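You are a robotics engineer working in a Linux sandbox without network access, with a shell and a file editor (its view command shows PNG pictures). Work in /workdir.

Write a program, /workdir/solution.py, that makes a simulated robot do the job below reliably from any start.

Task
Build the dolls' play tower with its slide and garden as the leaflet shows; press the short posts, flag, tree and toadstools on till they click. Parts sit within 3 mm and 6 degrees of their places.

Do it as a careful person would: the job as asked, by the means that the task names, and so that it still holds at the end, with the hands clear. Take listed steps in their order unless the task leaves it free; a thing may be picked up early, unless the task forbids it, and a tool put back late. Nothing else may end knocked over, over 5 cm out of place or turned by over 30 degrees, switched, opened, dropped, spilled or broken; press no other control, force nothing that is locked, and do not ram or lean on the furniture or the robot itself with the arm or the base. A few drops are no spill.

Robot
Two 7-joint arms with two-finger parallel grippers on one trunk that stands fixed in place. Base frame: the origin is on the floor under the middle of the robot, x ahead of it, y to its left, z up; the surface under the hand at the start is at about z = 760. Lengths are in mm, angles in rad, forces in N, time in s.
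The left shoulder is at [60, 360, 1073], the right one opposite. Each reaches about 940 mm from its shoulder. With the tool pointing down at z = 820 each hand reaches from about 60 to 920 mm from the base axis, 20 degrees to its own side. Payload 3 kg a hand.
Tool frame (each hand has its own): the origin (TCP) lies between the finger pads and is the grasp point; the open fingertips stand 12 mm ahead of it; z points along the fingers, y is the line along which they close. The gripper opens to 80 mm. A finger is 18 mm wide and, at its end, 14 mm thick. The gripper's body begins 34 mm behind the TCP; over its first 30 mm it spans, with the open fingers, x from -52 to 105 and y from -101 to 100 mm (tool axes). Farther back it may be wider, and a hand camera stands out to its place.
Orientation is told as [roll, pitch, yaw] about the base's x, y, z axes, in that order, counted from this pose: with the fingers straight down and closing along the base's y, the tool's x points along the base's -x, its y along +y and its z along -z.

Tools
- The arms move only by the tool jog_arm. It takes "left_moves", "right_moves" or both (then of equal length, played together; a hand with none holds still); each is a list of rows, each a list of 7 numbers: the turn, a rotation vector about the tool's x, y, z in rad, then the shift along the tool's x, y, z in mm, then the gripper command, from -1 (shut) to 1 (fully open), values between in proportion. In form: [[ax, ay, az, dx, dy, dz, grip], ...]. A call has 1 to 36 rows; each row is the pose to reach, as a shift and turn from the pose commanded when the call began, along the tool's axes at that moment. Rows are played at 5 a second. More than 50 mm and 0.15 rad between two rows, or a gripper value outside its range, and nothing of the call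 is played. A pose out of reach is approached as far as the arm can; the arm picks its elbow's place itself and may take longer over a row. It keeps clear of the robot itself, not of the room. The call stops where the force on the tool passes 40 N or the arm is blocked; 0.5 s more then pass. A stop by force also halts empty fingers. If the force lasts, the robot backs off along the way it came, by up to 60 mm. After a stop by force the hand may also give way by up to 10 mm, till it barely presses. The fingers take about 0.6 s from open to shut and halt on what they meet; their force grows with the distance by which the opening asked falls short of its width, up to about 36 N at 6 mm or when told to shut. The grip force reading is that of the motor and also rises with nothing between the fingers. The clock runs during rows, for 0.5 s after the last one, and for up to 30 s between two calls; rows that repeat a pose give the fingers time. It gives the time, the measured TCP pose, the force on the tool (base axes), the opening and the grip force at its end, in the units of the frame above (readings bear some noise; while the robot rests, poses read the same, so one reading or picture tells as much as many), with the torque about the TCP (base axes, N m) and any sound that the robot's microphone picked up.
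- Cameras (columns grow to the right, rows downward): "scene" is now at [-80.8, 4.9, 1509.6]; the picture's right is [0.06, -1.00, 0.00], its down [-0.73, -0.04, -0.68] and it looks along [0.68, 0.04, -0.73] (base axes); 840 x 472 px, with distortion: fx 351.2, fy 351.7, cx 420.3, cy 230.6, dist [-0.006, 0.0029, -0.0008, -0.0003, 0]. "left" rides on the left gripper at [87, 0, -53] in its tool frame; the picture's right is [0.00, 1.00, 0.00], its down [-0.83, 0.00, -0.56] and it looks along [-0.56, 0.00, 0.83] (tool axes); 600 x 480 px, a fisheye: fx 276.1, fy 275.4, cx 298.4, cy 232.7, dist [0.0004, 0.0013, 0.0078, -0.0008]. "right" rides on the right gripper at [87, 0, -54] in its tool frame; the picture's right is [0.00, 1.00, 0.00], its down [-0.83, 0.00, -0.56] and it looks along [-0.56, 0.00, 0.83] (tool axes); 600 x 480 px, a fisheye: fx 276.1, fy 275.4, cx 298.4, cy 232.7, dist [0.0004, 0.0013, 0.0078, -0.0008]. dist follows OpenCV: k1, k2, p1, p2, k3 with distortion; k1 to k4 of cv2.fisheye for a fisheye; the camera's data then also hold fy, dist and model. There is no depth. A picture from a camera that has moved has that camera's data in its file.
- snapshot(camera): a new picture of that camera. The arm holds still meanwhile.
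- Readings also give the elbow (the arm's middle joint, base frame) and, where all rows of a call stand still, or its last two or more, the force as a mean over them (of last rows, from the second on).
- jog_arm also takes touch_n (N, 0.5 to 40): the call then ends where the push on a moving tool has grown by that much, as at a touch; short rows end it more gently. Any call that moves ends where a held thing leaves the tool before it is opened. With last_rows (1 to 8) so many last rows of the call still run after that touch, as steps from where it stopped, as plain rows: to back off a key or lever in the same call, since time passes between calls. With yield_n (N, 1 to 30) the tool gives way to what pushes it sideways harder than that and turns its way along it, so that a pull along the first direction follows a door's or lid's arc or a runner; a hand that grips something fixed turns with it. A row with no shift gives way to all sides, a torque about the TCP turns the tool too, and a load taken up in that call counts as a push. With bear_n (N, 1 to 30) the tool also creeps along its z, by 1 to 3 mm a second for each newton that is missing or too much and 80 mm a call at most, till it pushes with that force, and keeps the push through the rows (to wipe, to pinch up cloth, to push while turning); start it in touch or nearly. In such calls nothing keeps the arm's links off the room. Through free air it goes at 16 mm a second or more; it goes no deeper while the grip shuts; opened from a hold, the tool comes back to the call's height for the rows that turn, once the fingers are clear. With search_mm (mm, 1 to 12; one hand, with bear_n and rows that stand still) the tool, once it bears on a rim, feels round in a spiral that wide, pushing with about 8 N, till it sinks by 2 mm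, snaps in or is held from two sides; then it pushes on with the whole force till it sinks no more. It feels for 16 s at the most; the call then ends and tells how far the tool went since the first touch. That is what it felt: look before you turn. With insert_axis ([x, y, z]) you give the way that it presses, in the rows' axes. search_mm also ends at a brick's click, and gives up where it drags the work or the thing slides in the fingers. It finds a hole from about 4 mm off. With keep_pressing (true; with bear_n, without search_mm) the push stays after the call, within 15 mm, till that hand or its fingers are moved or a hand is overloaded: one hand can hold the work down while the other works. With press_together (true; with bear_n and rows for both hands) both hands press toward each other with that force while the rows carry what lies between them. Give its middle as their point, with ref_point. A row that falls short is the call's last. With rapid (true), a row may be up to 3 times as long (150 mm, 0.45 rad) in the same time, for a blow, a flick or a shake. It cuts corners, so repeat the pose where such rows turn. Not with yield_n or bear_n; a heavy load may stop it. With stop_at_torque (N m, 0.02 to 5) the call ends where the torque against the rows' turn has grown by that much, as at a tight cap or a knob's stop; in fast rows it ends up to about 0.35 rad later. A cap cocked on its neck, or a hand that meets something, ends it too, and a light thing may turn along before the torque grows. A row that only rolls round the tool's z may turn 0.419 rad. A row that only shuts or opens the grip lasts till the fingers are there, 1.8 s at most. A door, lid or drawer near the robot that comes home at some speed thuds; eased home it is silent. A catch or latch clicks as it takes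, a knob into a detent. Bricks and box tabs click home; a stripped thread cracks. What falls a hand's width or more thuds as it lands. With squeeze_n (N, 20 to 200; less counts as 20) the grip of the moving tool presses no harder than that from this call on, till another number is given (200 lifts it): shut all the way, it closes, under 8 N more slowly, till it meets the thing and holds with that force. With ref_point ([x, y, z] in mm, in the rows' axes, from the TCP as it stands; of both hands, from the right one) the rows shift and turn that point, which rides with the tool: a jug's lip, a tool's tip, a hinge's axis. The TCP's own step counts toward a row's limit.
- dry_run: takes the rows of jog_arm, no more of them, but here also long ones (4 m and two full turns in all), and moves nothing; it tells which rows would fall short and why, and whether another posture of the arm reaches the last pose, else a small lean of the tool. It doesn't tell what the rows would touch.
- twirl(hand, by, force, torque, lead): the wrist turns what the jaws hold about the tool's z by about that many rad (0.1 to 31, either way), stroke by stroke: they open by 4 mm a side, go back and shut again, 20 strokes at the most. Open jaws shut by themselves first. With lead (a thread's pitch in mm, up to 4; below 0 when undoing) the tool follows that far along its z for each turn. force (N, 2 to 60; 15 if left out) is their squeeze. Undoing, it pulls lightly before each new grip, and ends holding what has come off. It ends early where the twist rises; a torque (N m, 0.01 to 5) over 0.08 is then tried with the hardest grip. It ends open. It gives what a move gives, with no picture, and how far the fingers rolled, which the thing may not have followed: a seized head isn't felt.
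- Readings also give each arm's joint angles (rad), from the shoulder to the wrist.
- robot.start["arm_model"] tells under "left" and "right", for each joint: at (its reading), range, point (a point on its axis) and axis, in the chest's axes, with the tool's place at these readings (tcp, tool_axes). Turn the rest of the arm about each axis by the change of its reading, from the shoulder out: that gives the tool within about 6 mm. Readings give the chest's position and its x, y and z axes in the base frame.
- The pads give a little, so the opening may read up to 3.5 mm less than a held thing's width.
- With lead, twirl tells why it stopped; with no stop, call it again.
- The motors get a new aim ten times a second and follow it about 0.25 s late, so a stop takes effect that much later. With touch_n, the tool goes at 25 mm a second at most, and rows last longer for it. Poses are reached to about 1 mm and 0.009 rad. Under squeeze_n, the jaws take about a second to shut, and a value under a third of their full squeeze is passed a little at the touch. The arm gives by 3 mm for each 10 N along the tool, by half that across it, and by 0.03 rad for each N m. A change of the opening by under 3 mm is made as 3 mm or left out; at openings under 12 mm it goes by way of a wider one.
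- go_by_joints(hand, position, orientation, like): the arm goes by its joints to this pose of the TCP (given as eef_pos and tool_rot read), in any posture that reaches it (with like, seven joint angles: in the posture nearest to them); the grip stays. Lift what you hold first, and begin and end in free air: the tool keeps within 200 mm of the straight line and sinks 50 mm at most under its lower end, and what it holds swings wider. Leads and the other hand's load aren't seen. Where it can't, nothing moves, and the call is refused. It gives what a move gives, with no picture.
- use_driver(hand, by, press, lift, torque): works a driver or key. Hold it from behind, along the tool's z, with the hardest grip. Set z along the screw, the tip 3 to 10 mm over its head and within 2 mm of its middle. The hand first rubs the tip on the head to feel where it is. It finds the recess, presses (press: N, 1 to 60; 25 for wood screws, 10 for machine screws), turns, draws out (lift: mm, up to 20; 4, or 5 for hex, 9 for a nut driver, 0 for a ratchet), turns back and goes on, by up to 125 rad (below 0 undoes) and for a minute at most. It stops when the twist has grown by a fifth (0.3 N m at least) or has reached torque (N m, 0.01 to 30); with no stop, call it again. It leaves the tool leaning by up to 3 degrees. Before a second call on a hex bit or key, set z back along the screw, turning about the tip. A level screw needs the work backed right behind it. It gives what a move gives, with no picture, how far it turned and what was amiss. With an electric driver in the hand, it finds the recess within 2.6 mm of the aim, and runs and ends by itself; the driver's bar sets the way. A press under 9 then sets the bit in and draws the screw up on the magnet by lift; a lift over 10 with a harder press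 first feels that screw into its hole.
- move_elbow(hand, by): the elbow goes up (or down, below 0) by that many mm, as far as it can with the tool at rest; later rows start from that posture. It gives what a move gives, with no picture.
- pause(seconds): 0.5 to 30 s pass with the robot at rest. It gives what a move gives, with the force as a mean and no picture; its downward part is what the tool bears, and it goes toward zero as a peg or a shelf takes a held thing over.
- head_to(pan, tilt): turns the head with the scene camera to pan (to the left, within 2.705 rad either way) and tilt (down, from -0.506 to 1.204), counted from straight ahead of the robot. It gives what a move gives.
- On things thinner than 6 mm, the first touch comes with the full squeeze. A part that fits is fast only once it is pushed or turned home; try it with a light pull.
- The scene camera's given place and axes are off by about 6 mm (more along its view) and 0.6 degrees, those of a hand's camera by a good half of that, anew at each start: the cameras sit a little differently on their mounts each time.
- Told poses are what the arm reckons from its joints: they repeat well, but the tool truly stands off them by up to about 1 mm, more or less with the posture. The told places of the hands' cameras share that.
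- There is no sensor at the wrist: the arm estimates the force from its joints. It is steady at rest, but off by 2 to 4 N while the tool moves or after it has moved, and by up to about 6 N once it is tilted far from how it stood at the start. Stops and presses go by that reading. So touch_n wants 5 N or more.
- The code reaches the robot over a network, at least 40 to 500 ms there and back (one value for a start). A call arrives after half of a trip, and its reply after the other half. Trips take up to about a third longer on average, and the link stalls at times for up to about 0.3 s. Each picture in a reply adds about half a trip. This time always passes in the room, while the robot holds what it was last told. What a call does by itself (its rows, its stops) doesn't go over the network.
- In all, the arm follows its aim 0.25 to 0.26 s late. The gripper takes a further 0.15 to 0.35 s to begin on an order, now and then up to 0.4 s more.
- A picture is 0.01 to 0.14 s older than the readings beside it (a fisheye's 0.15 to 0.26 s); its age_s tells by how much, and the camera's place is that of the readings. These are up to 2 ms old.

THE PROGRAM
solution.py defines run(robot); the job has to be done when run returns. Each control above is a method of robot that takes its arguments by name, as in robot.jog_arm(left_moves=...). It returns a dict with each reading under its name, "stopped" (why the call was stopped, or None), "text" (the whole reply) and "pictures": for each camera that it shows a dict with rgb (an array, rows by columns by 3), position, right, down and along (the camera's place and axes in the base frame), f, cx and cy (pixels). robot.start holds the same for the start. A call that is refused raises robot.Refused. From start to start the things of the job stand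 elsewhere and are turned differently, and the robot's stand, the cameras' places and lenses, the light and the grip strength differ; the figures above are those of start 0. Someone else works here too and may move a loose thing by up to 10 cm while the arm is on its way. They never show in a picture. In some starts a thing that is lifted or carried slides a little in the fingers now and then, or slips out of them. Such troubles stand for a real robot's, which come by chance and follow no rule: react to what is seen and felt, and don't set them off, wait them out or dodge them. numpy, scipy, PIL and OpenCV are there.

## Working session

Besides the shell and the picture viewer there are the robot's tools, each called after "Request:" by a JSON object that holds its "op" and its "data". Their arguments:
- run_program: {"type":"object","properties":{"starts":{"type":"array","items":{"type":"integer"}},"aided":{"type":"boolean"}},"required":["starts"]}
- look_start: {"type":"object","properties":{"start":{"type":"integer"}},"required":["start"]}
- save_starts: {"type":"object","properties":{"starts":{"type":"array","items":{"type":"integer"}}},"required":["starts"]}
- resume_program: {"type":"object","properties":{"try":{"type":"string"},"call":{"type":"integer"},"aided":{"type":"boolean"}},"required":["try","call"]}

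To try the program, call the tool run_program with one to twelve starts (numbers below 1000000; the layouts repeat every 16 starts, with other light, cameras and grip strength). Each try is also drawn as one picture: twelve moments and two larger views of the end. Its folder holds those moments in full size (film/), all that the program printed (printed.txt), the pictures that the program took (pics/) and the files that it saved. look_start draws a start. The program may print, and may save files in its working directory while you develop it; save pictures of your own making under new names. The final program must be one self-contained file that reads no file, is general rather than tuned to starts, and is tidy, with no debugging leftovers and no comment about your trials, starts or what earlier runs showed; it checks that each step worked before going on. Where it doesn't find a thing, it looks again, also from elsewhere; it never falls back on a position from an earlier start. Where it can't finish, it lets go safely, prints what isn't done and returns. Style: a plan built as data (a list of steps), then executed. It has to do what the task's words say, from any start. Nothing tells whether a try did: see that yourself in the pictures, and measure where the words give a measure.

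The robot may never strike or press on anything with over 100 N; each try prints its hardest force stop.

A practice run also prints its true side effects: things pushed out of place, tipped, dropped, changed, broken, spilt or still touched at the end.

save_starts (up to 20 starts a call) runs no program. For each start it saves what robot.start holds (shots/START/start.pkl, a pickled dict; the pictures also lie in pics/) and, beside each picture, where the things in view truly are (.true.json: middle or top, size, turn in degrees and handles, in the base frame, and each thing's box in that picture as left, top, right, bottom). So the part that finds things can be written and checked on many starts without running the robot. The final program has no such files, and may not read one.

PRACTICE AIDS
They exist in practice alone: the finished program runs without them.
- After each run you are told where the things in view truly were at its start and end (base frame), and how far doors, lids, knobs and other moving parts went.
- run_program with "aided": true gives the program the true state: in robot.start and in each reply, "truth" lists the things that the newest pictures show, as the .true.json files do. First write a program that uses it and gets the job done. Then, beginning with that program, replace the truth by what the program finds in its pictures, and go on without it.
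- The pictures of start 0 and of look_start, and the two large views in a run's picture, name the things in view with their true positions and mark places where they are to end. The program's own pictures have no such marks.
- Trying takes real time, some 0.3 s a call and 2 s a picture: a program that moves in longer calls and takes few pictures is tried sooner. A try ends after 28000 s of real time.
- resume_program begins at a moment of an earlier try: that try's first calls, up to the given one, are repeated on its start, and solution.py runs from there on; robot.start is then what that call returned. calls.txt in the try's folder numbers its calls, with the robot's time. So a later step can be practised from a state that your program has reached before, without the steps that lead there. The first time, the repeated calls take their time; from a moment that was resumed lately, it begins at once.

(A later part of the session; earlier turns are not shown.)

```bash
cd /workdir; cat src/a_geometry.py src/b_models.py
```

```text
import math
from collections.abc import Callable
from contextlib import suppress
from copy import copy
from dataclasses import dataclass, field, replace
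from functools import cache, cached_property
from itertools import compress, islice, product

import cv2
import numpy as np
from scipy import ndimage
from scipy.spatial import ConvexHull, cKDTree
from scipy.spatial.transform import Rotation

# ---------------------------------------------------------------------------
# Poses (4 x 4 matrices, mm)
# ---------------------------------------------------------------------------

UP = np.array([0.0, 0.0, 1.0])
DEG = math.pi / 180
FINGERS_DOWN = np.diag([-1.0, 1.0, -1.0, 1.0])


def shift(x=0.0, y=0.0, z=0.0):
    pose = np.eye(4)
    pose[:3, 3] = x, y, z
    return pose


def turn(x=0.0, y=0.0, z=0.0):
    """The pose that turns by a rotation vector."""
    pose = np.eye(4)
    pose[:3, :3] = cv2.Rodrigues(np.array([x, y, z], float))[0]
    return pose


def turning(direction, onto):
    """The pose that turns one direction onto another by the shortest way."""
    return turn(*Rotation.align_vectors([onto], [direction])[0].as_rotvec())


def nudge(six):
    return shift(*six[:3]) @ turn(*six[3:])


def inverse(pose):
    back = np.eye(4)
    back[:3, :3] = pose[:3, :3].T
    back[:3, 3] = -pose[:3, :3].T @ pose[:3, 3]
    return back


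def apply(pose, points):
    return np.asarray(points, float) @ pose[:3, :3].T + pose[:3, 3]


def rotation_vector(pose):
    return Rotation.from_matrix(pose[:3, :3]).as_rotvec()


def unit(vectors):
    return vectors / (np.linalg.norm(vectors, axis=-1, keepdims=True) + 1e-12)


def heading(pose):
    return math.atan2(pose[1, 0], pose[0, 0])


def lean(pose):
    """The angle between a pose's z axis and the vertical."""
    return math.acos(np.clip(pose[2, 2], -1, 1))


def wrap(angle, period=2 * math.pi):
    return (angle + period / 2) % period - period / 2


def distance(a, b):
    return float(np.linalg.norm(a[:3, 3] - b[:3, 3]))


def angle_between(a, b):
    return float(np.linalg.norm(rotation_vector(inverse(a) @ b)))


def blend(a, b, share):
    """The pose that lies a share of the way from a to b."""
    pose = a @ turn(*rotation_vector(inverse(a) @ b) * share)
    pose[:3, 3] = a[:3, 3] + (b[:3, 3] - a[:3, 3]) * share
    return pose


# ---------------------------------------------------------------------------
# Shapes: unions of convex pieces
# ---------------------------------------------------------------------------

class Shape:
    """A solid that knows its outline from any eye point and what rays and points meet it."""

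    def __init__(self, pieces, spacing=1.5):
        planes, self.first, samples = [], [], []
        for piece in pieces:
            hull = ConvexHull(piece)
            self.first.append(sum(map(len, planes)))
            planes.append(np.unique(hull.equations.round(6), axis=0))
            samples.append(self._edge_samples(hull, spacing))
        self.pieces = pieces
        self.planes = np.vstack(planes).astype(np.float32)
        self.corners = np.vstack(pieces)
        samples = np.vstack(samples)
        samples = samples[self.gap(samples[:, :3]) > -0.05]
        self.points, self.tangents, self.side_a, self.side_b = np.hsplit(samples, 4)
        self.low, self.high = self.corners.min(0), self.corners.max(0)
        self.middle = (self.low + self.high) / 2
        self.radius = np.linalg.norm(self.corners - self.middle, axis=1).max()

    @staticmethod
    def _edge_samples(hull, spacing):
        face, corner = np.nonzero(hull.neighbors > np.arange(len(hull.simplices))[:, None])
        side_a = hull.equations[face, :3]
        side_b = hull.equations[hull.neighbors[face, corner], :3]
        start = hull.points[hull.simplices[face, (corner + 1) % 3]]
        run = hull.points[hull.simplices[face, (corner + 2) % 3]] - start
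        count = np.ceil(np.linalg.norm(run, axis=1) / spacing).astype(int)
        count[(side_a * side_b).sum(1) > 1 - 1e-7] = 0
        edge = np.repeat(np.arange(len(count)), count)
        rank = np.arange(len(edge)) - (np.cumsum(count) - count)[edge] + 0.5
        step = run[edge] / count[edge, None]
        return np.hstack([start[edge] + step * rank[:, None], step, side_a[edge], side_b[edge]])

    @cached_property
    def surface(self):
        """Points all over the surface, about 3 mm apart."""
        points, random = [self.corners, self.points], np.random.default_rng(0)
        for piece in self.pieces:
            faces = piece[ConvexHull(piece).simplices]
            areas = np.linalg.norm(np.cross(faces[:, 1] - faces[:, 0], faces[:, 2] - faces[:, 0]), axis=1) / 2
            faces = np.repeat(faces, (areas / 5).astype(int), axis=0)
            points.append((random.dirichlet((1, 1, 1), len(faces))[..., None] * faces).sum(1))
        points = np.vstack(points)
        points = points[np.unique((points / 3).round(), axis=0, return_index=True)[1]]
        return points[self.gap(points) > -0.05]

    def gap(self, points):
        """About how far the points are from the solid; below 0 inside."""
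        heights = points.astype(np.float32) @ self.planes[:, :3].T + self.planes[:, 3]
        return np.maximum.reduceat(heights, self.first, axis=1).min(1)

    def entry(self, eye, rays):
        """How far from the eye each ray enters the solid; infinite where it misses."""
        slope = rays.astype(np.float32) @ self.planes[:, :3].T
        slope[slope == 0] = 1e-9
        reach = -(self.planes[:, :3] @ eye.astype(np.float32) + self.planes[:, 3]) / slope
        enter = np.maximum.reduceat(np.where(slope < 0, reach, 0), self.first, axis=1)
        leave = np.minimum.reduceat(np.where(slope > 0, reach, np.inf), self.first, axis=1)
        return np.where(enter < leave, enter, np.inf).min(1)

    def outline(self, eye, most=500):
        """Points on the outline, their tangents, and the directions out of it."""
        sight = self.points - eye
        on_rim = np.flatnonzero(((sight * self.side_a).sum(1) > 0) != ((sight * self.side_b).sum(1) > 0))
        on_rim = on_rim[::len(on_rim) // (3 * most) + 1]
        rays = unit(sight[on_rim])
        outward = unit(np.cross(rays, self.tangents[on_rim]))
        outward *= np.sign((outward * (self.side_a + self.side_b)[on_rim]).sum(1))[:, None]
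        free = np.isinf(self.entry(eye, rays + 0.001 * outward))
        free[free] = np.isinf(self.entry(eye, (rays + 0.008 * outward)[free]))
        return self.points[on_rim][free], self.tangents[on_rim][free], outward[free]


def ring(radius, z, x=0.0, y=0.0, sides=24):
    angles = (np.arange(sides) + 0.5) * 2 * math.pi / sides
    return np.column_stack([x + radius * np.cos(angles), y + radius * np.sin(angles), np.full(sides, z)])


def turned(profile, x=0.0, y=0.0, sides=24):
    """A convex piece that is round about z, from (radius, z) pairs."""
    return np.vstack([ring(radius, z, x, y, sides) for radius, z in profile])


def box(xs, ys, zs):
    return np.array([[x, y, z] for x in xs for y in ys for z in zs], float)


def slab(corners, zs):
    """A convex outline in x, y, drawn out along z."""
    return np.array([[x, y, z] for x, y in corners for z in zs], float)


def panel(corners, ys):
    """A convex outline in x, z, drawn out along y."""
    return np.array([[x, y, z] for x, z in corners for y in ys], float)


def rounded(half_x, half_y, radius):
    """The outline of a rectangle with round corners."""
    arc = np.linspace(0, math.pi / 2, 6)
    return [(sx * (half_x - radius + radius * math.cos(a)), sy * (half_y - radius + radius * math.sin(a)))
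            for sx in (-1, 1) for sy in (-1, 1) for a in arc]


def rod(radius, low, high, x=0.0, y=0.0):
    return turned([(radius, low), (radius, high)], x, y)


def both_sides(corners, inner, outer):
    return [panel(corners, (inner, outer)), panel(corners, (-inner, -outer))]


def strip(upper, lower):
    """The four-cornered pieces of the band between two lines of points."""
    return [[upper[k], upper[k + 1], lower[k + 1], lower[k]] for k in range(len(upper) - 1)]


def fourfold(pieces):
    return [apply(turn(z=k * math.pi / 2), piece) for k in range(4) for piece in pieces]


# ---------------------------------------------------------------------------
# The kit (z = 0 at each part's foot)
# ---------------------------------------------------------------------------

@dataclass
class Pinch:
    """A way for the pads to hold a part."""
    point: tuple              # the middle between the pads
    width: float
    yaws: tuple = (0,)        # degrees about the part's z; at 0 the fingers close along its y
    backs: tuple = (2,)       # how far the TCP may stand back from the point, best first
    cost: float = 0.0
    cant: float = 0.0         # by how many degrees a thin wall swings into line with pads that meet it askew
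    tilts: tuple = (0, 180)   # the least and the most degrees by which the hand may lean from the part's z
    corner: float = 0.0       # how far the point lies toward the pads' lower corner, with the part on its side


@dataclass(eq=False)
class Kind:
    """A sort of thing: its shape, its colour and how it can be held."""
    name: str
    colour: str
    pieces: list              # what shows in that colour
    folds: int                # how many turns about z leave it alike; 0 if it is round
    pinches: list = field(default_factory=list)
    body: list = None         # the pieces of the solid, where they differ from those that show
    marks: list = field(default_factory=list)     # (pieces, colour) of patches on it
    holder: Shape = None      # what keeps it upright on its tray
    raised: float = 0.0       # how far above the tray's floor that is
    two_faced: bool = False   # whether it looks the same upside down
    head: tuple = None        # the height at which the fingertips can press it home, and their opening

    def __post_init__(self):
        spacing = 3 if np.ptp(np.vstack(self.pieces)) > 150 else 1.5
        self.looks = [(Shape(pieces, spacing), colour) for pieces, colour in [(self.pieces, self.colour)] + self.marks]
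        self.solid = Shape(self.body or self.pieces, 3)
        count = self.folds or 24
        self.turns = [turn(z=2 * math.pi * k / count) for k in range(count)]
        foot = self.solid.corners[self.solid.corners[:, 2] < 0.5]
        self.feet = self.solid.corners - self.solid.surface.mean(0)
        self.stands = np.ptp(foot[:, :2], axis=0).min() > 12

    @cached_property
    def attitudes(self):
        """All the ways in which it can be turned, some 18 degrees apart."""
        rolls = np.arange(0, 2 * math.pi / self.folds, math.pi / 10) if self.folds else [0]
        return [turn(z=toward) @ turn(y=tilt) @ turn(z=roll) for tilt in np.linspace(0, math.pi, 11)
                for toward in np.linspace(0, 2 * math.pi, max(round(20 * math.sin(tilt)), 1), endpoint=False) for roll in rolls]

    def grounded(self, pose):
        """The pose, turned as it is, with the middle over the origin and the lowest point at z = 0."""
        x, y, _ = apply(pose, self.solid.middle)
        return shift(-x, -y, -apply(pose, self.solid.corners)[:, 2].min()) @ pose

    def toppled(self, pose):
        """The pose in which it comes to rest when it is let go on a level floor, turned as given."""
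        down = start = -pose[2, :3]
        for step in np.geomspace(0.06, 0.003, 400):
            foot = self.feet[np.argmax(self.feet @ down)]
            down = unit(down - step * unit(foot - (foot @ down) * down))
        return self.grounded(pose @ turning(down, start))


TOWER = shift(-38, 22)
CORNERS = [(-40, -40), (-40, 40), (40, -40), (40, 40)]
POST_SOCKETS = [(TOWER[0, 3] + x, TOWER[1, 3] + y) for x, y in CORNERS]
TREE_SOCKET = (92, -52)
TOADSTOOL_PINS = [(-84, -60), (-24, -60)]
STONES = [(14, -66), (33, -54), (52, -42)]
TRAY_FLOOR, PLATE_TOP, HOLDER_DEPTH = 4.0, 8.0, 11.0
FALLEN = (40, 140)            # the tilts of the pinches that are meant for a part on its side

TRAY = Kind("tray", "sand", [box((-182, 182), (-90, 90), (0, 13))], 2)
TRAY_RIM = Shape([box((-182, 182), (side * 86, side * 90), (12, 13)) for side in (-1, 1)]
                 + [box((side * 178, side * 182), (-90, 90), (12, 13)) for side in (-1, 1)], 3)

SOCKET, PIN = Shape([rod(10.2, -1, 11)], 3), Shape([rod(4, 0, 10)], 3)

LAWN = np.vstack([slab(rounded(130, 85, 14), (0, 7)), slab(rounded(129, 84, 13), (8,))])
PLATE = Kind(
    "plate", "lawn", [LAWN], 1,
    body=([LAWN] + [rod(9.5, 8, 20, *at) for at in POST_SOCKETS + [TREE_SOCKET]] + [rod(3.8, 8, 17.5, *at) for at in TOADSTOOL_PINS]
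          + [apply(TOWER, wall) for wall in fourfold([box((23, 25.5), (-25.5, 25.5), (8, 13))])]),
    marks=[([apply(shift(*at) @ turn(z=0.5), rod(1, 8.07, 8.1) * [8, 6, 1]) for at in STONES], "sand")])
PLATE_HOLES = Shape([rod(5.3, 19.2, 19.23, *at) for at in POST_SOCKETS + [TREE_SOCKET]])

SANDPIT = Kind(
    "sandpit", "blue", [box((-22, 22), (-22, 22), (0, 18))], 4,
    [Pinch((x, 0, 13), 44, backs=(7, 9, 10.5), cost=abs(x) / 8) for x in (0, -8, 8)]
    + [Pinch((0, 0, 5), 44, backs=(7, 10.5), cost=1, tilts=(110, 180))])

SHORT_POST = Kind(
    "short post", "purple",
    [turned([(3.7, 0), (4.9, 1.3), (4.9, 11.3)]), rod(8.4, 11.3, 38.3), rod(8.1, 38.3, 56.4), turned([(5, 56.4), (5, 77.7), (3.2, 79.5)])],
    0, [Pinch((0, 0, 50), 15.6, backs=(4, 8, 10.5)), Pinch((0, 0, 67), 10, backs=(8, 10.5), cost=1, tilts=FALLEN),
        Pinch((0, 0, 25), 16.4, backs=(8, 10.5), cost=2, tilts=FALLEN)], holder=SOCKET, raised=1, head=(79.5, 0))

TALL_POST = Kind(
    "tall post", "magenta", [rod(8.4, 0, 17), rod(7.8, 17, 81.5), turned([(5, 81.5), (5, 87.4), (3.4, 89.1)])],
    0, [Pinch((0, 0, 62), 15, backs=(3, 10.5)), Pinch((0, 0, 70), 15, backs=(3,), cost=0.3)]
    + [Pinch((0, 0, z), 15.5, backs=(8, 10.5), cost=1, tilts=FALLEN) for z in (72, 45, 25)], holder=PIN)

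DECK = Kind(
    "deck", "yellow",
    fourfold([slab([(max(x, 46.5), y) for x, y in rounded(52, 52, 6) if x > 0], (0, 8.5)), box((16, 39.5), (-35, 35), (0, 8.5)),
              box((39.5, 46.5), (15.5, 34.2), (0, 8.5)), box((39.5, 46.5), (-34.2, -15.5), (0, 8.5))]),
    4, [Pinch((0, 34, 4), 36, yaws=(0, 180), backs=(7, 9.5))],
    holder=Shape(fourfold([box((-30, 30), (23, 29), (-8, 0))]), 3), raised=8, two_faced=True)

RAILING = Kind(
    "railing", "bright",
    [box((-13.5, 13.5), (-3, 3), (0, 8)), box((-28, 28), (-3, 3), (8, 15)), box((-28, 28), (-3, 3), (29.5, 35))]
    + [panel([(x - 4.5, 15), (x + 4.5, 15), (x + 4.5, 38.5), (x + 2.2, 42.5), (x - 2.2, 42.5), (x - 4.5, 38.5)], (-3, 3))
       for x in (-23.5, -7.9, 7.9, 23.5)],
    2, [Pinch((x, 0, 33), 6, backs=(3, 8, 11), cost=abs(x) / 20, cant=8) for x in (0, -21, 21)]
    + [Pinch((0, 0, 30), 56, yaws=(90,), backs=(4, 10.5), cost=8),
       Pinch((0, 0, 31), 56, yaws=(90,), backs=(12.3,), cost=8, tilts=(45, 75), corner=6.5)],
    holder=Shape([box((-19, 19), (-7, 7), (-1, 8))], 3), raised=1)

ROOF = Kind(
    "roof", "teal",
    [np.vstack([box((-56.3, 56.3), (-56.3, 56.3), (9, 12.5)), box((-10.5, 10.5), (-10.5, 10.5), (38,))]), rod(10.7, 38, 50.5),
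     turned([(3.8, 50.5), (3.8, 58.5), (2.9, 59.5)])] + [rod(10.2, 0, 9, *at) for at in CORNERS],
    4, [Pinch((0, 0, 45), 20, yaws=range(0, 90, 15), backs=(7.5, 10))])

TRUNK = Kind(
    "trunk", "brown",
    [turned([(3.7, 0), (5, 1.3), (5, 11.2)]), turned([(9.5, 11.2), (7.5, 17.5)]), turned([(7.5, 17.5), (7, 51)]),
     turned([(7, 51), (7.6, 57)]), turned([(3.9, 57), (3.9, 64.7), (3, 65.7)])],
    0, [Pinch((0, 0, 42), 15, backs=(3, 10.5))] + [Pinch((0, 0, z), 14.5, backs=(8, 10.5), cost=1, tilts=FALLEN) for z in (48, 28)],
    holder=SOCKET, raised=1, head=(65.7, 0))

CROWN = Kind(
    "crown", "leaf", [turned([(12, 10), (20, 13.8), (22.6, 17), (23.1, 30.8), (19.5, 36.9), (10.2, 46.4)]), rod(8.4, 0, 10)],
    0, [Pinch((0, 0, 24), 45.5, backs=(3, 7, 9))], head=(46.2, 0))

CAP = turned([(15, 14.3), (15, 21), (11, 25), (7.1, 27.9)])
TOADSTOOL = Kind(
    "toadstool", "red", [CAP], 0, [Pinch((0, 0, 18), 29.5, backs=(3, 7, 9))], body=[CAP, rod(9, 0, 14.3)], head=(27.9, 0))

FLAG = Kind(
    "flag", "red", [turned([(7.6, 0), (7.6, 13.7), (2, 16)]), rod(1.8, 16, 40.2), panel([(0, 26), (22, 32.5), (0, 39.5)], (-0.7, 0.7))],
    1, [Pinch((0, 0, 9), 15.4, yaws=(0, 180), backs=(6, 8, 10.5))]
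    + [Pinch((0, 0, 9), 15.4, yaws=(by, -by, 180 + by, 180 - by), backs=(6, 8), cost=by / 40) for by in (15, 30)]
    + [Pinch((0, 0, 7), 15.2, yaws=(*range(45, 136, 15), *range(225, 316, 15)), backs=(9, 11.5), cost=1, tilts=FALLEN)],
    holder=PIN, head=(16, 7))

LADDER = Kind(
    "ladder", "teal",
    both_sides([(-23.6, 0), (11, 0), (11, 78.5), (1, 78.5), (-23.6, 8)], 21.3, 24)
    + [box((x, x + 11), (-22, 22), (z - 1.25, z + 1.25)) for x, z in ((-18.6, 16.4), (-12.7, 32.9), (-7, 49.4))]
    + [box((8.5, 27.3), (-24, 24), (65.8, 68.2)), box((20.4, 25), (-14, 14), (58.5, 65.8))],
    1, [Pinch((-2, 0, 58), 48, yaws=(0, 180), backs=(3, 8)), Pinch((-5, 0, 48), 48, yaws=(0, 180), backs=(3, 8), cost=0.5)]
    + [Pinch((-1, y, 42), 24, yaws=(90, 270), backs=(2, 6), cost=3, tilts=FALLEN) for y in (-22.6, 22.6)])
LADDER_TAB = 22.7

SLIDE_WALL = [(-46.6, 78.7), (-35, 74.5), (-24, 66.7), (-8, 51.7), (0, 43.9), (10, 34.8), (20, 27.3), (30, 21.5), (45, 16.5), (63, 13.5)]
SLIDE_BED = [(-46.6, 65.3), (-35, 61.1), (-24, 53.7), (-8, 39.1), (0, 31), (10, 21.7), (20, 13.7), (30, 8), (45, 2.5), (63, 0)]
SLIDE = Kind(
    "slide", "pink",
    [piece for part in strip(SLIDE_WALL, SLIDE_BED) for piece in both_sides(part, 22.5, 25)]
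    + [panel(part, (-22.5, 22.5)) for part in strip([(x, z + 2.8) for x, z in SLIDE_BED], SLIDE_BED)]
    + both_sides([(-46.6, 0), (-24, 0), (-33, 34), (-46.6, 34)], 22.5, 25)
    + both_sides([(-46.6, 34), (-33, 34), (-30, 58), (-46.6, 66)], 22.5, 25)
    + [box((-63.8, -46.6), (-25, 25), (65.6, 68)), box((-61.8, -57), (-14, 14), (58, 65.6))],
    1, [Pinch((-28, 0, 63), 50, yaws=(0, 180), backs=(2, 6))]
    + [Pinch((-34, y, 69), 2.5, yaws=(0, 180), backs=(9, 11), cost=3, cant=13) for y in (-23.75, 23.75)]
    + [Pinch((-39, y, 30), 15, yaws=(90, 270), backs=(4, 7), cost=3, tilts=FALLEN) for y in (-23.75, 23.75)])
SLIDE_TAB = -59.4

KIT = [(ROOF, 1), (DECK, 1), (SLIDE, 1), (LADDER, 1), (CROWN, 1), (SANDPIT, 1), (SHORT_POST, 4), (TALL_POST, 4),
       (TOADSTOOL, 2), (TRUNK, 1), (FLAG, 1), (RAILING, 2)]


# ---------------------------------------------------------------------------
# The plan: the leaflet's steps in their order
# ---------------------------------------------------------------------------

@dataclass(eq=False)
class Step:
    """One part goes to its seat, straight down."""
    name: str
    kind: Kind
    seat: np.ndarray          # in the plate's frame
    travel: float             # from where it first overlaps what takes it down to the seat
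    host: Kind = None         # the parts that take it, if not the plate
    clicks: bool = False


SLOT = 43.0
PLAN = [
    Step("sandpit", SANDPIT, TOWER @ shift(z=8), 5),
    *[Step(f"short post {k + 1}", SHORT_POST, shift(*at, 8.6), 11.5, clicks=True) for k, at in enumerate(POST_SOCKETS)],
    Step("deck", DECK, TOWER @ shift(z=65.2), 22.9, SHORT_POST),
    Step("ladder", LADDER, TOWER @ shift(-SLOT - LADDER_TAB, 0, 8.2), 7.5, DECK),
    Step("slide", SLIDE, TOWER @ shift(SLOT - SLIDE_TAB, 0, 8.2), 8, DECK),
    *[Step(f"railing {k + 1}", RAILING, TOWER @ shift(0, y, 66), 8, DECK) for k, y in enumerate((-SLOT, SLOT))],
    *[Step(f"tall post {k + 1}", TALL_POST, shift(*at, 73.6), 14.3, SHORT_POST) for k, at in enumerate(POST_SOCKETS)],
    Step("roof", ROOF, TOWER @ shift(z=154.6), 8, TALL_POST),
    Step("trunk", TRUNK, shift(*TREE_SOCKET, 8.7), 11.5, clicks=True),
    Step("flag", FLAG, TOWER @ shift(z=205.5), 8.5, ROOF, clicks=True),
    *[Step(f"toadstool {k + 1}", TOADSTOOL, shift(*at, 8), 9.5, clicks=True) for k, at in enumerate(TOADSTOOL_PINS)],
    Step("crown", CROWN, shift(*TREE_SOCKET, 65.7), 9, TRUNK, clicks=True),
]
```

```bash
cd /workdir; cat src/c_vision.py
```

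```text
# ---------------------------------------------------------------------------
# Pictures and fitting outlines to them
# ---------------------------------------------------------------------------

# Each colour's ranges of hue (degrees) and saturation.
COLOURS = {
    "red": [(-10, 13, 0.45, 2), (-5, 8, 0.3, 2)], "brown": [(13, 30, 0.3, 0.74), (13, 48, 0.46, 0.72)],
    "yellow": [(32, 60, 0.6, 2)], "sand": [(18, 62, 0.14, 2)], "lawn": [(71, 115, 0.3, 2)], "leaf": [(99, 150, 0.23, 2)],
    "teal": [(160, 204, 0.28, 2)], "blue": [(200, 236, 0.3, 2)], "purple": [(244, 294, 0.2, 2)],
    "magenta": [(298, 344, 0.26, 2)], "pink": [(-32, 14, 0.16, 0.56)],
}


def ramp(values, middle, width):
    return np.clip((values - middle) / width + 0.5, 0, 1)


def told_pose(picture):
    """The camera's pose as the robot tells it."""
    left, _, right = np.linalg.svd(np.array([picture["right"], picture["down"], picture["along"]], float).T)
    pose = shift(*picture["position"])
    pose[:3, :3] = left @ right
    return pose


def white_balance(picture):
    """The gains that make the white palm at the picture's foot look white."""
    palm = np.median(np.asarray(picture["rgb"])[-40:-10, 200:-200, :3].reshape(-1, 3), axis=0) + 1
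    return (palm.mean() / palm).astype(np.float32)


class View:
    """A hand camera's picture with its lens, its pose, and how likely each pixel has a colour."""

    def __init__(self, picture, arm):
        self.arm, self.told = arm, told_pose(picture)
        self.focal = np.array([picture["f"], picture.get("fy", picture["f"])], float)
        self.centre = np.array([picture["cx"], picture["cy"]], float)
        self.dist = np.array(picture.get("dist", np.zeros(4)), float)
        rgb = np.asarray(picture["rgb"], np.float32)[..., :3] / 255
        self.size = np.array(rgb.shape[1::-1])
        self.rgb = rgb * arm.white_balance
        self.hsv = cv2.cvtColor(cv2.GaussianBlur(self.rgb, (0, 0), 0.7), cv2.COLOR_RGB2HSV)
        self.maps = {}

    @property
    def pose(self):
        return self.told @ self.arm.mount

    def _bend(self, angle):
        square = angle * angle
        k = self.dist
        return 1 + square * (k[0] + square * (k[1] + square * (k[2] + square * k[3])))

    def pixels(self, points):
        """Where points in the camera's frame show."""
        off = np.hypot(points[..., :1], points[..., 1:2]) + 1e-9
        angle = np.arctan2(off, points[..., 2:])
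        return points[..., :2] / off * angle * self._bend(np.minimum(angle, 1.3)) * self.focal + self.centre

    def rays(self, pixels):
        """The directions in the camera's frame that show at these pixels."""
        flat = (pixels - self.centre) / self.focal
        bent = np.linalg.norm(flat, axis=-1, keepdims=True) + 1e-9
        angle = bent
        for _ in range(5):
            angle = bent / self._bend(angle)
        return np.concatenate([flat / bent * np.sin(angle), np.cos(angle)], -1)

    def shows(self, pixels, margin=4):
        inside = ((pixels > margin) & (pixels < self.size - 1 - margin)).all(-1)
        return inside & (np.linalg.norm((pixels - self.centre) / self.focal, axis=-1) < 1.05)

    @cached_property
    def coarse_rays(self):
        """The directions in the base frame that show at every fourth pixel."""
        return self.rays(np.mgrid[:self.size[1]:4, :self.size[0]:4][::-1].transpose(1, 2, 0) + 1.5) @ self.pose[:3, :3].T

    def depths(self, shape, pose):
        """How far away a shape at a pose is along the coarse rays; infinite where they miss it."""
        eye, rays = apply(inverse(pose), self.pose[:3, 3]), self.coarse_rays @ pose[:3, :3]
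        near = np.linalg.norm(np.cross(rays, shape.middle - eye), axis=-1) < shape.radius
        depths = np.full(near.shape, np.inf, np.float32)
        depths[near] = shape.entry(eye, rays[near])
        return depths

    def enlarged(self, coarse):
        return cv2.resize(coarse.astype(np.float32), tuple(map(int, self.size)))

    @cached_property
    def open_part(self):
        """1 where the picture shows the room, 0 outside the lens's circle and on the hand."""
        return self.enlarged(np.isinf(self.depths(self.hand, self.tool)) & self.shows(self.pixels(self.coarse_rays @ self.pose[:3, :3])))

    def likely(self, colour):
        if colour not in self.maps:
            hue, saturation, value = cv2.split(self.hsv)
            if colour in COLOURS:
                chance = ramp(value, 0.08, 0.06) * np.maximum.reduce([
                    ramp(-np.abs(wrap(hue - (first + last) / 2, 360)), (first - last) / 2, 6)
                    * ramp(saturation, least, 0.1) * ramp(-saturation, -most, 0.1) for first, last, least, most in COLOURS[colour]])
                if colour == "leaf":
                    apples = cv2.dilate(self.likely("red"), np.ones((3, 3))) * cv2.dilate(chance, np.ones((9, 9)))
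                    chance = np.minimum(chance + apples, 1)
            elif colour == "white":
                chance = ramp(-saturation, -0.19, 0.1) * ramp(value, 0.28, 0.1)
            elif colour == "bright":
                palest = np.clip(0.75 * cv2.blur(saturation, (41, 41)), 0.19, 0.28)
                white = ramp(palest - saturation, 0, 0.08) * ramp(value, 0.22, 0.1)
                nearby = cv2.blur(value * white, (9, 9)) / (cv2.blur(white, (9, 9)) + 1e-3)
                chance = white * ramp(value / (nearby + 1e-3), 0.89, 0.12)
            else:
                chance = ramp(-value / (cv2.blur(value, (41, 41)) + 1e-3), -0.55, 0.3)
            self.maps[colour] = chance.astype(np.float32)
        return self.maps[colour]

    def single_out_white(self):
        """From now on, white counts only on narrow things that are lighter than what lies round them."""
        grey = cv2.GaussianBlur(self.rgb.min(2), (0, 0), 0.7)
        lighter = cv2.morphologyEx(grey, cv2.MORPH_TOPHAT, np.ones((27, 27))) / (grey + 1e-3)
        self.maps["bright"] = self.likely("bright") * ramp(lighter, 0.12, 0.08)


def sample(image, pixels):
    """The image's values at a two-dimensional array of pixels."""
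    return cv2.remap(image, pixels.astype(np.float32), None, cv2.INTER_LINEAR)


@dataclass
class Edges:
    """Outline points of a model and the picture's edges that were found beside them."""
    points: np.ndarray
    normals: np.ndarray
    weights: np.ndarray
    focal: float
    sought: float = 0.0       # the length of the outline in view
    filled: float = 0.0       # of that, with the colour on its inside
    blind: float = 0.0        # of that, with the colour on both sides

    def misses(self, pose):
        """By how many pixels the points miss their edges, with the model at this pose in the camera's frame."""
        return (unit(apply(pose, self.points)) * self.normals).sum(1) * self.focal


def find_edges(view, shape, colour, pose, reach, blockers=()):
    """Seeks the rim of a colour within reach (pixels) of the outline of a shape at a pose in the camera's frame."""
    points, tangents, outward = shape.outline(inverse(pose)[:3, 3])
    seen = apply(pose, points)
    tangents, outward = tangents @ pose[:3, :3].T, outward @ pose[:3, :3].T
    depth, rays = np.linalg.norm(seen, axis=1), unit(seen)
    pixels = view.pixels(seen)
    keep = view.shows(pixels)
    for other, other_pose in blockers:
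        back = inverse(other_pose)
        for side in (-0.008, 0.008):
            keep[keep] = other.entry(back[:3, 3], (rays + side * outward)[keep] @ back[:3, :3].T) > depth[keep] - 1
    if not keep.any():
        return Edges(np.zeros((0, 3)), np.zeros((0, 3)), np.zeros(0), view.focal[0])
    points, tangents, outward, depth, rays, pixels = (a[keep] for a in (points, tangents, outward, depth, rays, pixels))
    lengths = np.minimum(np.linalg.norm(np.cross(rays, tangents), axis=1) / depth * view.focal[0], 3)
    across = unit(view.pixels(rays + 0.002 * outward) - pixels)

    pad = 9
    offsets = np.arange(-int(2 * reach) - pad, int(2 * reach) + pad + 1) / 2
    lines = pixels[:, None] + across[:, None] * offsets[:, None]
    likely = sample(view.likely(colour), lines)
    summed = np.cumsum(likely, axis=1)
    spots = np.arange(pad, len(offsets) - pad)
    drop = (summed[:, spots - 1] - summed[:, spots - 5] - summed[:, spots + 4] + summed[:, spots]) / 4
    best = np.argmax(drop * (1 - 0.4 * (offsets[spots] / reach) ** 2), axis=1)
    row = np.arange(len(points))
    found = drop[row, best] > 0.35
    spot = spots[best]

    colours = sample(view.rgb, lines)[row[:, None], spot[:, None] + np.arange(-7, 8)]
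    contrast = unit(colours[:, 2:5].mean(1) - colours[:, 10:13].mean(1))
    profile = (colours * contrast[:, None]).sum(2)
    slope = profile[:, :-4] + profile[:, 1:-3] - profile[:, 3:-1] - profile[:, 4:]
    peak = np.argmax(slope[:, 1:-1], axis=1) + 1
    before, at, after = (slope[row, peak + k] for k in (-1, 0, 1))
    found &= (at >= before) & (at >= after) & (at > 0.02)
    fine = 0.5 * (before - after) / np.minimum(before - 2 * at + after, -1e-6)
    offset = offsets[spot] + (peak - 5 + np.clip(fine, -1, 1)) / 2

    normals = unit(np.cross(view.rays(pixels + across * offset[:, None]), tangents))
    normals *= np.sign((normals * outward).sum(1))[:, None]
    filled = likely[:, (offsets > -3.2) & (offsets < -0.7)].max(1) > 0.5
    blind = ~found & (likely[:, np.abs(offsets) < 2.7].min(1) > 0.5)
    return Edges(points[found], normals[found], lengths[found], view.focal[0], lengths.sum(), lengths @ filled, lengths @ blind)


@dataclass
class Fit:
    values: np.ndarray
    matched: float            # the length of the outline that lies on an edge
    sought: float             # the length of the outline in view
    share: float              # the matched part of the outline, leaving out where no edge could show
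    filled: float             # the part of the outline with the colour on its inside
    against: Callable         # gives, for other values, the matched length that they would clearly miss

    @property
    def good(self):
        return self.share > 0.45 and self.filled > 0.6

    @property
    def sure(self):
        return self.share > 0.65 and self.filled > 0.78

    @property
    def score(self):
        return self.matched * self.share * self.filled


def fit(sights, poses_at, sigmas, reaches=(8, 4, 2), start=None, swell=0.25):
    """Finds the values that lay outlines best on the pictures' edges.

    sights lists (view, shape, colour, blockers); poses_at(values) gives each sight's pose in its camera's
    frame; sigmas tell how far from 0 each value is expected, and swell by how many pixels the whole outline
    may look larger or smaller than it is.
    """
    sigmas = np.append(sigmas, swell)
    values = np.zeros(len(sigmas)) if start is None else np.append(start, 0.0)
    for reach in reaches:
        edges = [find_edges(view, shape, colour, pose, reach, blockers)
                 for (view, shape, colour, blockers), pose in zip(sights, poses_at(values[:-1]))]
        lengths = np.concatenate([e.weights for e in edges])

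        def misses(at):
            return np.concatenate([e.misses(pose) for e, pose in zip(edges, poses_at(at[:-1]))]) + at[-1]

        now = misses(values)
        slopes = np.column_stack([(misses(values + 1e-5 * step) - now) / 1e-5 for step in np.eye(len(values))])
        change = np.zeros(len(values))
        for scale in np.geomspace(reach / 1.5, max(reach / 5, 0.4), 6):
            weights = 0.3 * lengths / (1 + ((now + slopes @ change) / scale) ** 2) ** 2
            stiffness = slopes.T @ (slopes * weights[:, None]) + np.diag(sigmas ** -2)
            change = -np.linalg.solve(stiffness, slopes.T @ (weights * now) + values / sigmas ** 2)
        values = values + change
    on_edge = lengths * (np.abs(misses(values)) < 1.2)
    sought, filled, blind = np.sum([(e.sought, e.filled, e.blind) for e in edges], axis=0)
    return Fit(values[:-1], on_edge.sum(), sought, on_edge.sum() / max(sought - blind, 0.6 * sought, 1), filled / max(sought, 1),
               lambda other: on_edge @ (np.abs(misses(np.append(other, values[-1]))) > 3))


def level_grid(step):
    """Points at z = 0 all over the part of the table that the arms may reach."""
    return np.stack(np.meshgrid(np.arange(250, 1050, step), np.arange(-700, 700, step), 0.0, indexing="ij"), -1)[:, :, 0]


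def flat_guesses(views, kind, floor):
    """Lists (score, pose) where a large flat rectangle of the kind's colour may lie."""
    step, half = 5.0, kind.looks[0][0].high
    cells = level_grid(step) + UP * (floor + half[2])
    votes, voters = 0, 0.2
    for view in views:
        pixels = view.pixels(apply(inverse(view.pose), cells))
        shown = sample(view.open_part, pixels)
        votes, voters = votes + sample(view.likely(kind.colour), pixels) * shown, voters + shown
    span = np.arange(-46, 47) * step
    window = np.stack(np.meshgrid(span, span, 0.0, indexing="ij"), -1)[:, :, 0]
    yaws = np.arange(0, math.pi, 3 * DEG)
    scores = []
    for yaw in yaws:
        outside = (np.abs(apply(turn(z=-yaw), window)[..., :2]) - half[:2]).max(-1)
        within, band = outside < 0, (outside > 3) & (outside < 18)
        scores.append(cv2.filter2D(votes / voters, -1, within / within.sum() - band / band.sum(), borderType=cv2.BORDER_CONSTANT))
    best, best_yaw = np.max(scores, axis=0), yaws[np.argmax(scores, axis=0)]
    peaks = np.argwhere((best == cv2.dilate(best, np.ones((25, 25), np.uint8))) & (best > 0.15))
    return [(float(best[i, j]), shift(*cells[i, j, :2], floor) @ turn(z=best_yaw[i, j] + flip))
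            for i, j in peaks for flip in (0, math.pi)[:2 // kind.folds]]


def likely_cells(views, kind, cells, step):
    """Marks the cells of a level grid where the views show a patch of the kind's colour that is not too large."""
    radius = kind.solid.radius / step
    near, large = (np.ones((2 * int(size * radius) + 1,) * 2, np.uint8) for size in (0.45, 1.1))
    votes, voters = 0, 0
    for view in views:
        pixels = view.pixels(apply(inverse(view.pose), cells))
        shown = sample(view.open_part, pixels)
        patch = (sample(view.likely(kind.colour), pixels) * shown > 0.5).astype(np.uint8)
        votes = votes + cv2.dilate(cv2.morphologyEx(patch, cv2.MORPH_TOPHAT, large), near) * shown
        voters = voters + shown
    return votes > np.maximum(0.6 * voters, 0.5)


def outline_scores(views, kind, pose, offsets, width):
    """How well the kind's outline parts its colour from the rest, at a pose shifted by each of the offsets."""
    shape = kind.looks[0][0]
    total, weight = 0, 0.3
    for view in views:
        in_camera = inverse(view.pose) @ pose
        shifts = offsets @ view.pose[:3, :3]
        middles = apply(in_camera, shape.middle) + shifts
        shown = sample(view.open_part, view.pixels(middles)[None])[0]
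        points, _, outward = shape.outline(inverse(in_camera)[:3, 3], 30)
        if not shown.any() or not len(points):
            continue
        aside = outward * max(width, 1.5 * np.linalg.norm(middles[0]) / view.focal[0])
        pixels = view.pixels((apply(in_camera, np.vstack([points - aside, points + aside])) + shifts[:, None]).astype(np.float32))
        inner, outer = np.hsplit(sample(view.likely(kind.colour), pixels), 2)
        open_part = sample(view.open_part, pixels[:, len(points):])
        total = total + ((inner - outer) * open_part).mean(1) * shown
        weight = weight + open_part.mean(1) * shown
    return total / weight + np.zeros(len(offsets))


def guesses(views, kind, rest, floor, allowed):
    """Lists (score, pose) where the kind may lie in a resting pose; floor and allowed are functions of points."""
    middle = apply(rest, kind.looks[0][0].middle)
    step = float(np.clip(kind.solid.radius / 16, 2.5, 8))
    cells = level_grid(step)
    cells[..., 2] = floor(cells) + middle[2]
    cells = cells[likely_cells(views, kind, cells, step) & allowed(cells)]
    folds = kind.folds if lean(rest) < 0.1 else 1
    yaws = np.arange(0, 2 * math.pi / folds, min(1.8 * step / kind.solid.radius, 0.3)) if folds else [0.0]
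    tiles = np.unique(cells[:, :2] // (14 * step), axis=0, return_inverse=True)[1].ravel()
    found = []
    for tile in np.unique(tiles):
        spots = cells[tiles == tile]
        for yaw in yaws:
            pose = shift(*spots.mean(0)) @ turn(z=yaw) @ shift(*-middle) @ rest
            offsets = spots - spots.mean(0)
            scores = outline_scores(views, kind, pose, offsets, step)
            found.append((float(scores.max()), shift(*offsets[scores.argmax()]) @ pose))
    return found


def guesses_at(views, kind, spot):
    """Lists (score, pose) for the kind in every attitude, with its middle near a spot."""
    shape = kind.looks[0][0]
    step = max(shape.radius / 8, 2.5)
    offsets = np.array(list(product(range(-2, 3), repeat=3))) * step
    found = []
    for attitude in kind.attitudes:
        pose = shift(*spot) @ attitude @ shift(*-shape.surface.mean(0))
        scores = outline_scores(views, kind, pose, offsets, step)
        found.append((float(scores.max()), shift(*offsets[scores.argmax()]) @ pose))
    return found
```

```bash
cd /workdir; cat src/d_arm.py
```

```text
# ---------------------------------------------------------------------------
# The arms
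# ---------------------------------------------------------------------------

FULL_OPENING = 80.0
WRIST_BACK, WRIST_OFFSET = 207.0, 88.0
UPPER_ARM, FOREARM = 326.6, 392.8
SHORTEST_STRETCH, LONGEST_STRETCH = 220.0, 708.0
SPIN_RANGE = (-201 * DEG, 112 * DEG)
LEAST_BEND = 45 * DEG         # between the fingers and the line from the shoulder to the wrist
GREATEST_SWIVEL = 28 * DEG    # of the elbow from its highest place
PARKED_HAND, PARKED_FOREARM = (380, 520), (170, 400)      # ahead and to the arm's own side
ARM_GAP = 270.0               # from the wrist to the other arm's parked forearm
GIVE = 0.55                   # mm for each newton
GUARD = 9.0                   # the force at which a move near things ends
TOUCHED, OVERLOADED, LEFT_THE_TOOL = "changed by as much as was asked", "passed its limit", "left the tool"


@cache
def hand_boxes(opening):
    """The hand as (lowest corner, highest corner) of boxes in the tool's frame, each mirrored in y; pads first."""
    inner = opening / 2
    return np.array([
        [(-9, inner, -7), (9, inner + 14, 12)],
        [(-10, inner + 1, -15), (10, inner + 19, -7)],
        [(-11, inner + 3, -34), (11, inner + 26, -15)],
        [(-22, -103, -75), (22, 103, -34)],
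        [(-32, -103, -112), (32, 103, -75)],
        [(-53, -17, -85), (-20, 17, -44)],
        [(75, -15, -88), (112, 15, -46)],
        [(20, -15, -105), (100, 15, -80)],
        [(-46, -90, -160), (46, 90, -112)],
        [(-48, -48, -270), (48, 48, -160)],
    ], np.float32)


# The dark pads as they show with the fingers wide open.
OPEN_PADS = [Shape([box((-9.3, 9.9), (side * 40.55, side * 49.1), (-5.5, 8.5))]) for side in (1, -1)]


def hand_in_view(opening):
    """The fingers and the palm, which hide a part of each picture."""
    pieces = [box(*corners.T) for corners in hand_boxes(opening)[:4]]
    return Shape(pieces + [piece * [1, -1, 1] for piece in pieces[:3]], 200)


class Trouble(Exception):
    """A move or a check that did not work."""


class Changed(Trouble):
    """Something is no longer where it was."""


class Arm:
    """One arm with its gripper and camera: what it can reach, and the calls that move it."""

    def __init__(self, robot, name):
        self.robot, self.name = robot, name
        self.side = 1 if name == "left" else -1
        self.shoulder = np.add(robot.start["chest position"], robot.start["arm_model"][name]["point"][1])
        self.clicks = 0
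        self._read(robot.start)
        self.opening = FULL_OPENING
        self.camera = inverse(self.pose) @ told_pose(robot.start["pictures"][name])
        self.mount = np.eye(4)
        self.white_balance = white_balance(robot.start["pictures"][name])
        self.failures = []        # the tool's poses at which something did not work

    def _read(self, reply):
        self.reply = reply
        self.pose = shift(*reply[f"{self.name}_eef_pos"])
        self.pose[:3, :3] = Rotation.from_euler("xyz", reply[f"{self.name}_tool_rot"]).as_matrix() @ FINGERS_DOWN[:3, :3]
        self.width = reply[f"{self.name}_width"]
        self.force = np.array(reply[f"{self.name}_ft_force"], float)
        self.elbow = np.array(reply[f"{self.name}_elbow"], float)
        self.clicks += any(sound in str(reply.get("heard")) for sound in ("snap", "click"))
        if reply.get("heard"):
            trace("heard", reply["heard"])

    def _inward(self, position, axis):
        """The direction across the tool's axis in which the wrist joins the forearm."""
        toward = self.shoulder - position + WRIST_BACK * axis
        return unit(toward - axis * (toward @ axis))

    def wrist(self, pose):
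        position, axis = pose[:3, 3], pose[:3, 2]
        return position - WRIST_BACK * axis + WRIST_OFFSET * self._inward(position, axis)

    def stretch(self, pose):
        return float(np.linalg.norm(self.wrist(pose) - self.shoulder))

    def spin(self, pose):
        """About the angle of the last joint, counted alike for both arms."""
        inward = self._inward(pose[:3, 3], pose[:3, 2])
        middle = sum(SPIN_RANGE) / 2
        return wrap(self.side * math.atan2(inward @ pose[:3, 1], inward @ pose[:3, 0]) - middle) + middle

    def posed(self, position, axis, spin):
        """The tool's pose with this position, direction and angle of the last joint."""
        inward = self._inward(position, axis)
        pose = shift(*position)
        pose[:3, :3] = np.column_stack([inward, np.cross(axis, inward), axis])
        return pose @ turn(z=-self.side * spin)

    def reaches(self, pose):
        x, y, _ = back = apply(pose, -UP * WRIST_BACK)
        return (SHORTEST_STRETCH < self.stretch(pose) < LONGEST_STRETCH and SPIN_RANGE[0] < self.spin(pose) < SPIN_RANGE[1]
                and pose[:3, 2] @ unit(back - self.shoulder) < math.cos(LEAST_BEND)
                and math.dist((x, -self.side * y), PARKED_FOREARM) > ARM_GAP)

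    def drawn_in(self, pose):
        """The pose, moved level toward the shoulder or away from it as far as is needed to reach it."""
        offset = self.wrist(pose) - self.shoulder
        least, most = (math.sqrt(max(span ** 2 - offset[2] ** 2, 0)) for span in (SHORTEST_STRETCH + 100, LONGEST_STRETCH - 2))
        return shift(*unit(offset[:2]) * np.clip(np.linalg.norm(offset[:2]), least, most) - offset[:2]) @ pose

    def forearm(self, pose):
        """Points along the forearm, from the wrist on, with the elbow up."""
        wrist = self.wrist(pose)
        span = np.linalg.norm(self.shoulder - wrist)
        along = (self.shoulder - wrist) / span
        cosine = min((FOREARM ** 2 + span ** 2 - UPPER_ARM ** 2) / (2 * FOREARM * span), 1)
        direction = cosine * along + 0.5 * math.sqrt(1 - cosine ** 2) * unit(UP - along * along[2])
        return wrist + np.outer([0, 70, 140, 210], direction)

    def between(self, start, goal, share):
        """The pose a share of the way from start to goal that keeps the last joint in its range."""
        spins = self.spin(start), self.spin(goal)
        if angle_between(start, goal) < 0.3 and abs(spins[1] - spins[0]) < math.pi:
            return blend(start, goal, share)
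        position, axis, spin = (a + (b - a) * share for a, b in ((start[:3, 3], goal[:3, 3]), (start[:3, 2], goal[:3, 2]), spins))
        return self.posed(position, unit(axis), spin)

    def through(self, waypoints, step, angle=0.14):
        """Poses through the waypoints, with the first of them, no farther apart than step and angle."""
        poses = waypoints[:1]
        for start, goal in zip(waypoints, waypoints[1:]):
            count, leg = math.ceil(max(distance(start, goal) / step, 1)), None
            while not leg or max(map(angle_between, leg, leg[1:])) > angle:
                leg = [self.between(start, goal, share) for share in np.linspace(0, 1, count + 1)]
                count += 1 + count // 8
            if distance(start, goal) > 0.01 or angle_between(start, goal) > 1e-4:
                poses += leg[1:]
        return poses

    def outlook(self, target, distance_off, spin, tilt):
        """The tool's pose from which the camera looks at the target, as nearly as the arm reaches."""
        toward = target - self.shoulder
        pose = turn(z=math.atan2(toward[1], toward[0]) + self.side * spin) @ turn(y=tilt) @ FINGERS_DOWN
        pose[:3, 3] = target - apply(pose @ self.camera, UP * distance_off)
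        return self.drawn_in(pose)

    def _rows(self, poses):
        steps = [inverse(self.pose) @ pose for pose in poses]
        return [[*map(float, rotation_vector(step)), *map(float, step[:3, 3]), self.opening / 40 - 1] for step in steps]

    def _order(self, control, **arguments):
        try:
            self._read(control(**arguments))
        except self.robot.Refused as refusal:
            raise Trouble(f"refused: {refusal}") from refusal

    def play(self, poses, **options):
        """Plays the poses as rows. Gives the reason if the arm stopped on the way."""
        for first in range(0, len(poses), 36):
            if first:
                self.expect(poses[first - 1])
            self._order(self.robot.jog_arm, **{f"{self.name}_moves": self._rows(poses[first:first + 36])}, **options)
            if self.reply["stopped"]:
                return self.reply["stopped"]
        return None

    def raise_elbow(self):
        """Brings an elbow that has sunk to one side up again, where the reach and the room are reckoned for it."""
        along = unit(self.wrist(self.pose) - self.shoulder)
        out, up = (unit(way - along * (way @ along)) for way in (self.elbow - self.shoulder, UP))
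        if out @ up < math.cos(GREATEST_SWIVEL):
            e0, p0 = self.elbow, self.pose; q0 = self.reply[f"{self.name}_joint angles"]  # dev
            self._order(self.robot.move_elbow, hand=self.name, by=300)
            trace("elbow", self.name, round(math.acos(out @ up) / DEG), e0.round(), self.elbow.round(), round(distance(p0, self.pose), 1), np.array(q0), np.array(self.reply[f"{self.name}_joint angles"]))

    def path(self, waypoints, step):
        """Rows through the waypoints, easing round each."""
        poses = []
        for start, goal in zip([self.pose] + waypoints, waypoints):
            leg = self.through([start, goal], step)[1:]
            poses += leg + leg[-1:]
        return poses + waypoints[-1:]

    def expect(self, goal):
        if distance(self.pose, goal) > 10 or angle_between(self.pose, goal) > 0.07:
            trace("short", distance(self.pose, goal), angle_between(self.pose, goal), self.reply["text"][-300:])
            raise Trouble("the arm fell short")

    def move(self, waypoints, step):
        stopped = self.play(self.path(waypoints, step))
        if stopped:
            raise Trouble(stopped)
        self.expect(waypoints[-1])

    def touch(self, poses, force):
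        """Plays the poses till the force has grown by so much. Tells whether it has."""
        stopped = self.play(poses, touch_n=force)
        if stopped and TOUCHED not in stopped and OVERLOADED not in stopped:
            raise Trouble(stopped)
        return bool(stopped)

    def ease(self, waypoints, step=20.0):
        """Moves near things, and gives up if something resists twice in the same place."""
        poses, touched = self.path(waypoints, step), []
        while self.touch(poses, GUARD) and distance(self.pose, waypoints[-1]) > 2:
            trace("touched", round(distance(waypoints[-1], self.pose), 1), self.force)
            if len(touched) > 2 or any(distance(place, self.pose) < 2 for place in touched):
                raise Trouble("the hand met something")
            touched.append(self.pose)
            poses = poses[min(range(len(poses)), key=lambda k: distance(poses[k], self.pose)):]
        self.expect(waypoints[-1])

    def push(self, way, force):
        """Goes slowly along a vector till the force has grown by so much. Tells whether it has."""
        return self.touch(self.path([shift(*way) @ self.pose], 1.0), force)

    def press(self, force):
        """Presses down from a touch, a little toward the shoulder, since the arm gives way outward under load."""
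        inward = unit((self.shoulder - self.pose[:3, 3]) * [1, 1, 0])
        missing = max(force - max(self.force[2], 0), 5)
        start, way = self.pose, (0.15 * inward - UP) * (GIVE * missing + 3)
        if not self.push(way, missing):
            # Rows count from the pose that was asked, which now lies beyond the one that the hand has.
            self.play([shift(*(self.pose - start)[:3, 3] - way) @ self.pose])

    def grip(self, opening):
        self.opening = float(np.clip(opening, 0, FULL_OPENING))
        self.play([self.pose] * 2)

    def look(self):
        view = View(self.robot.snapshot(camera=self.name)["pictures"][self.name], self)
        self.pose = view.tool = view.told @ inverse(self.camera)
        view.hand = hand_in_view(self.width)
        return view
```

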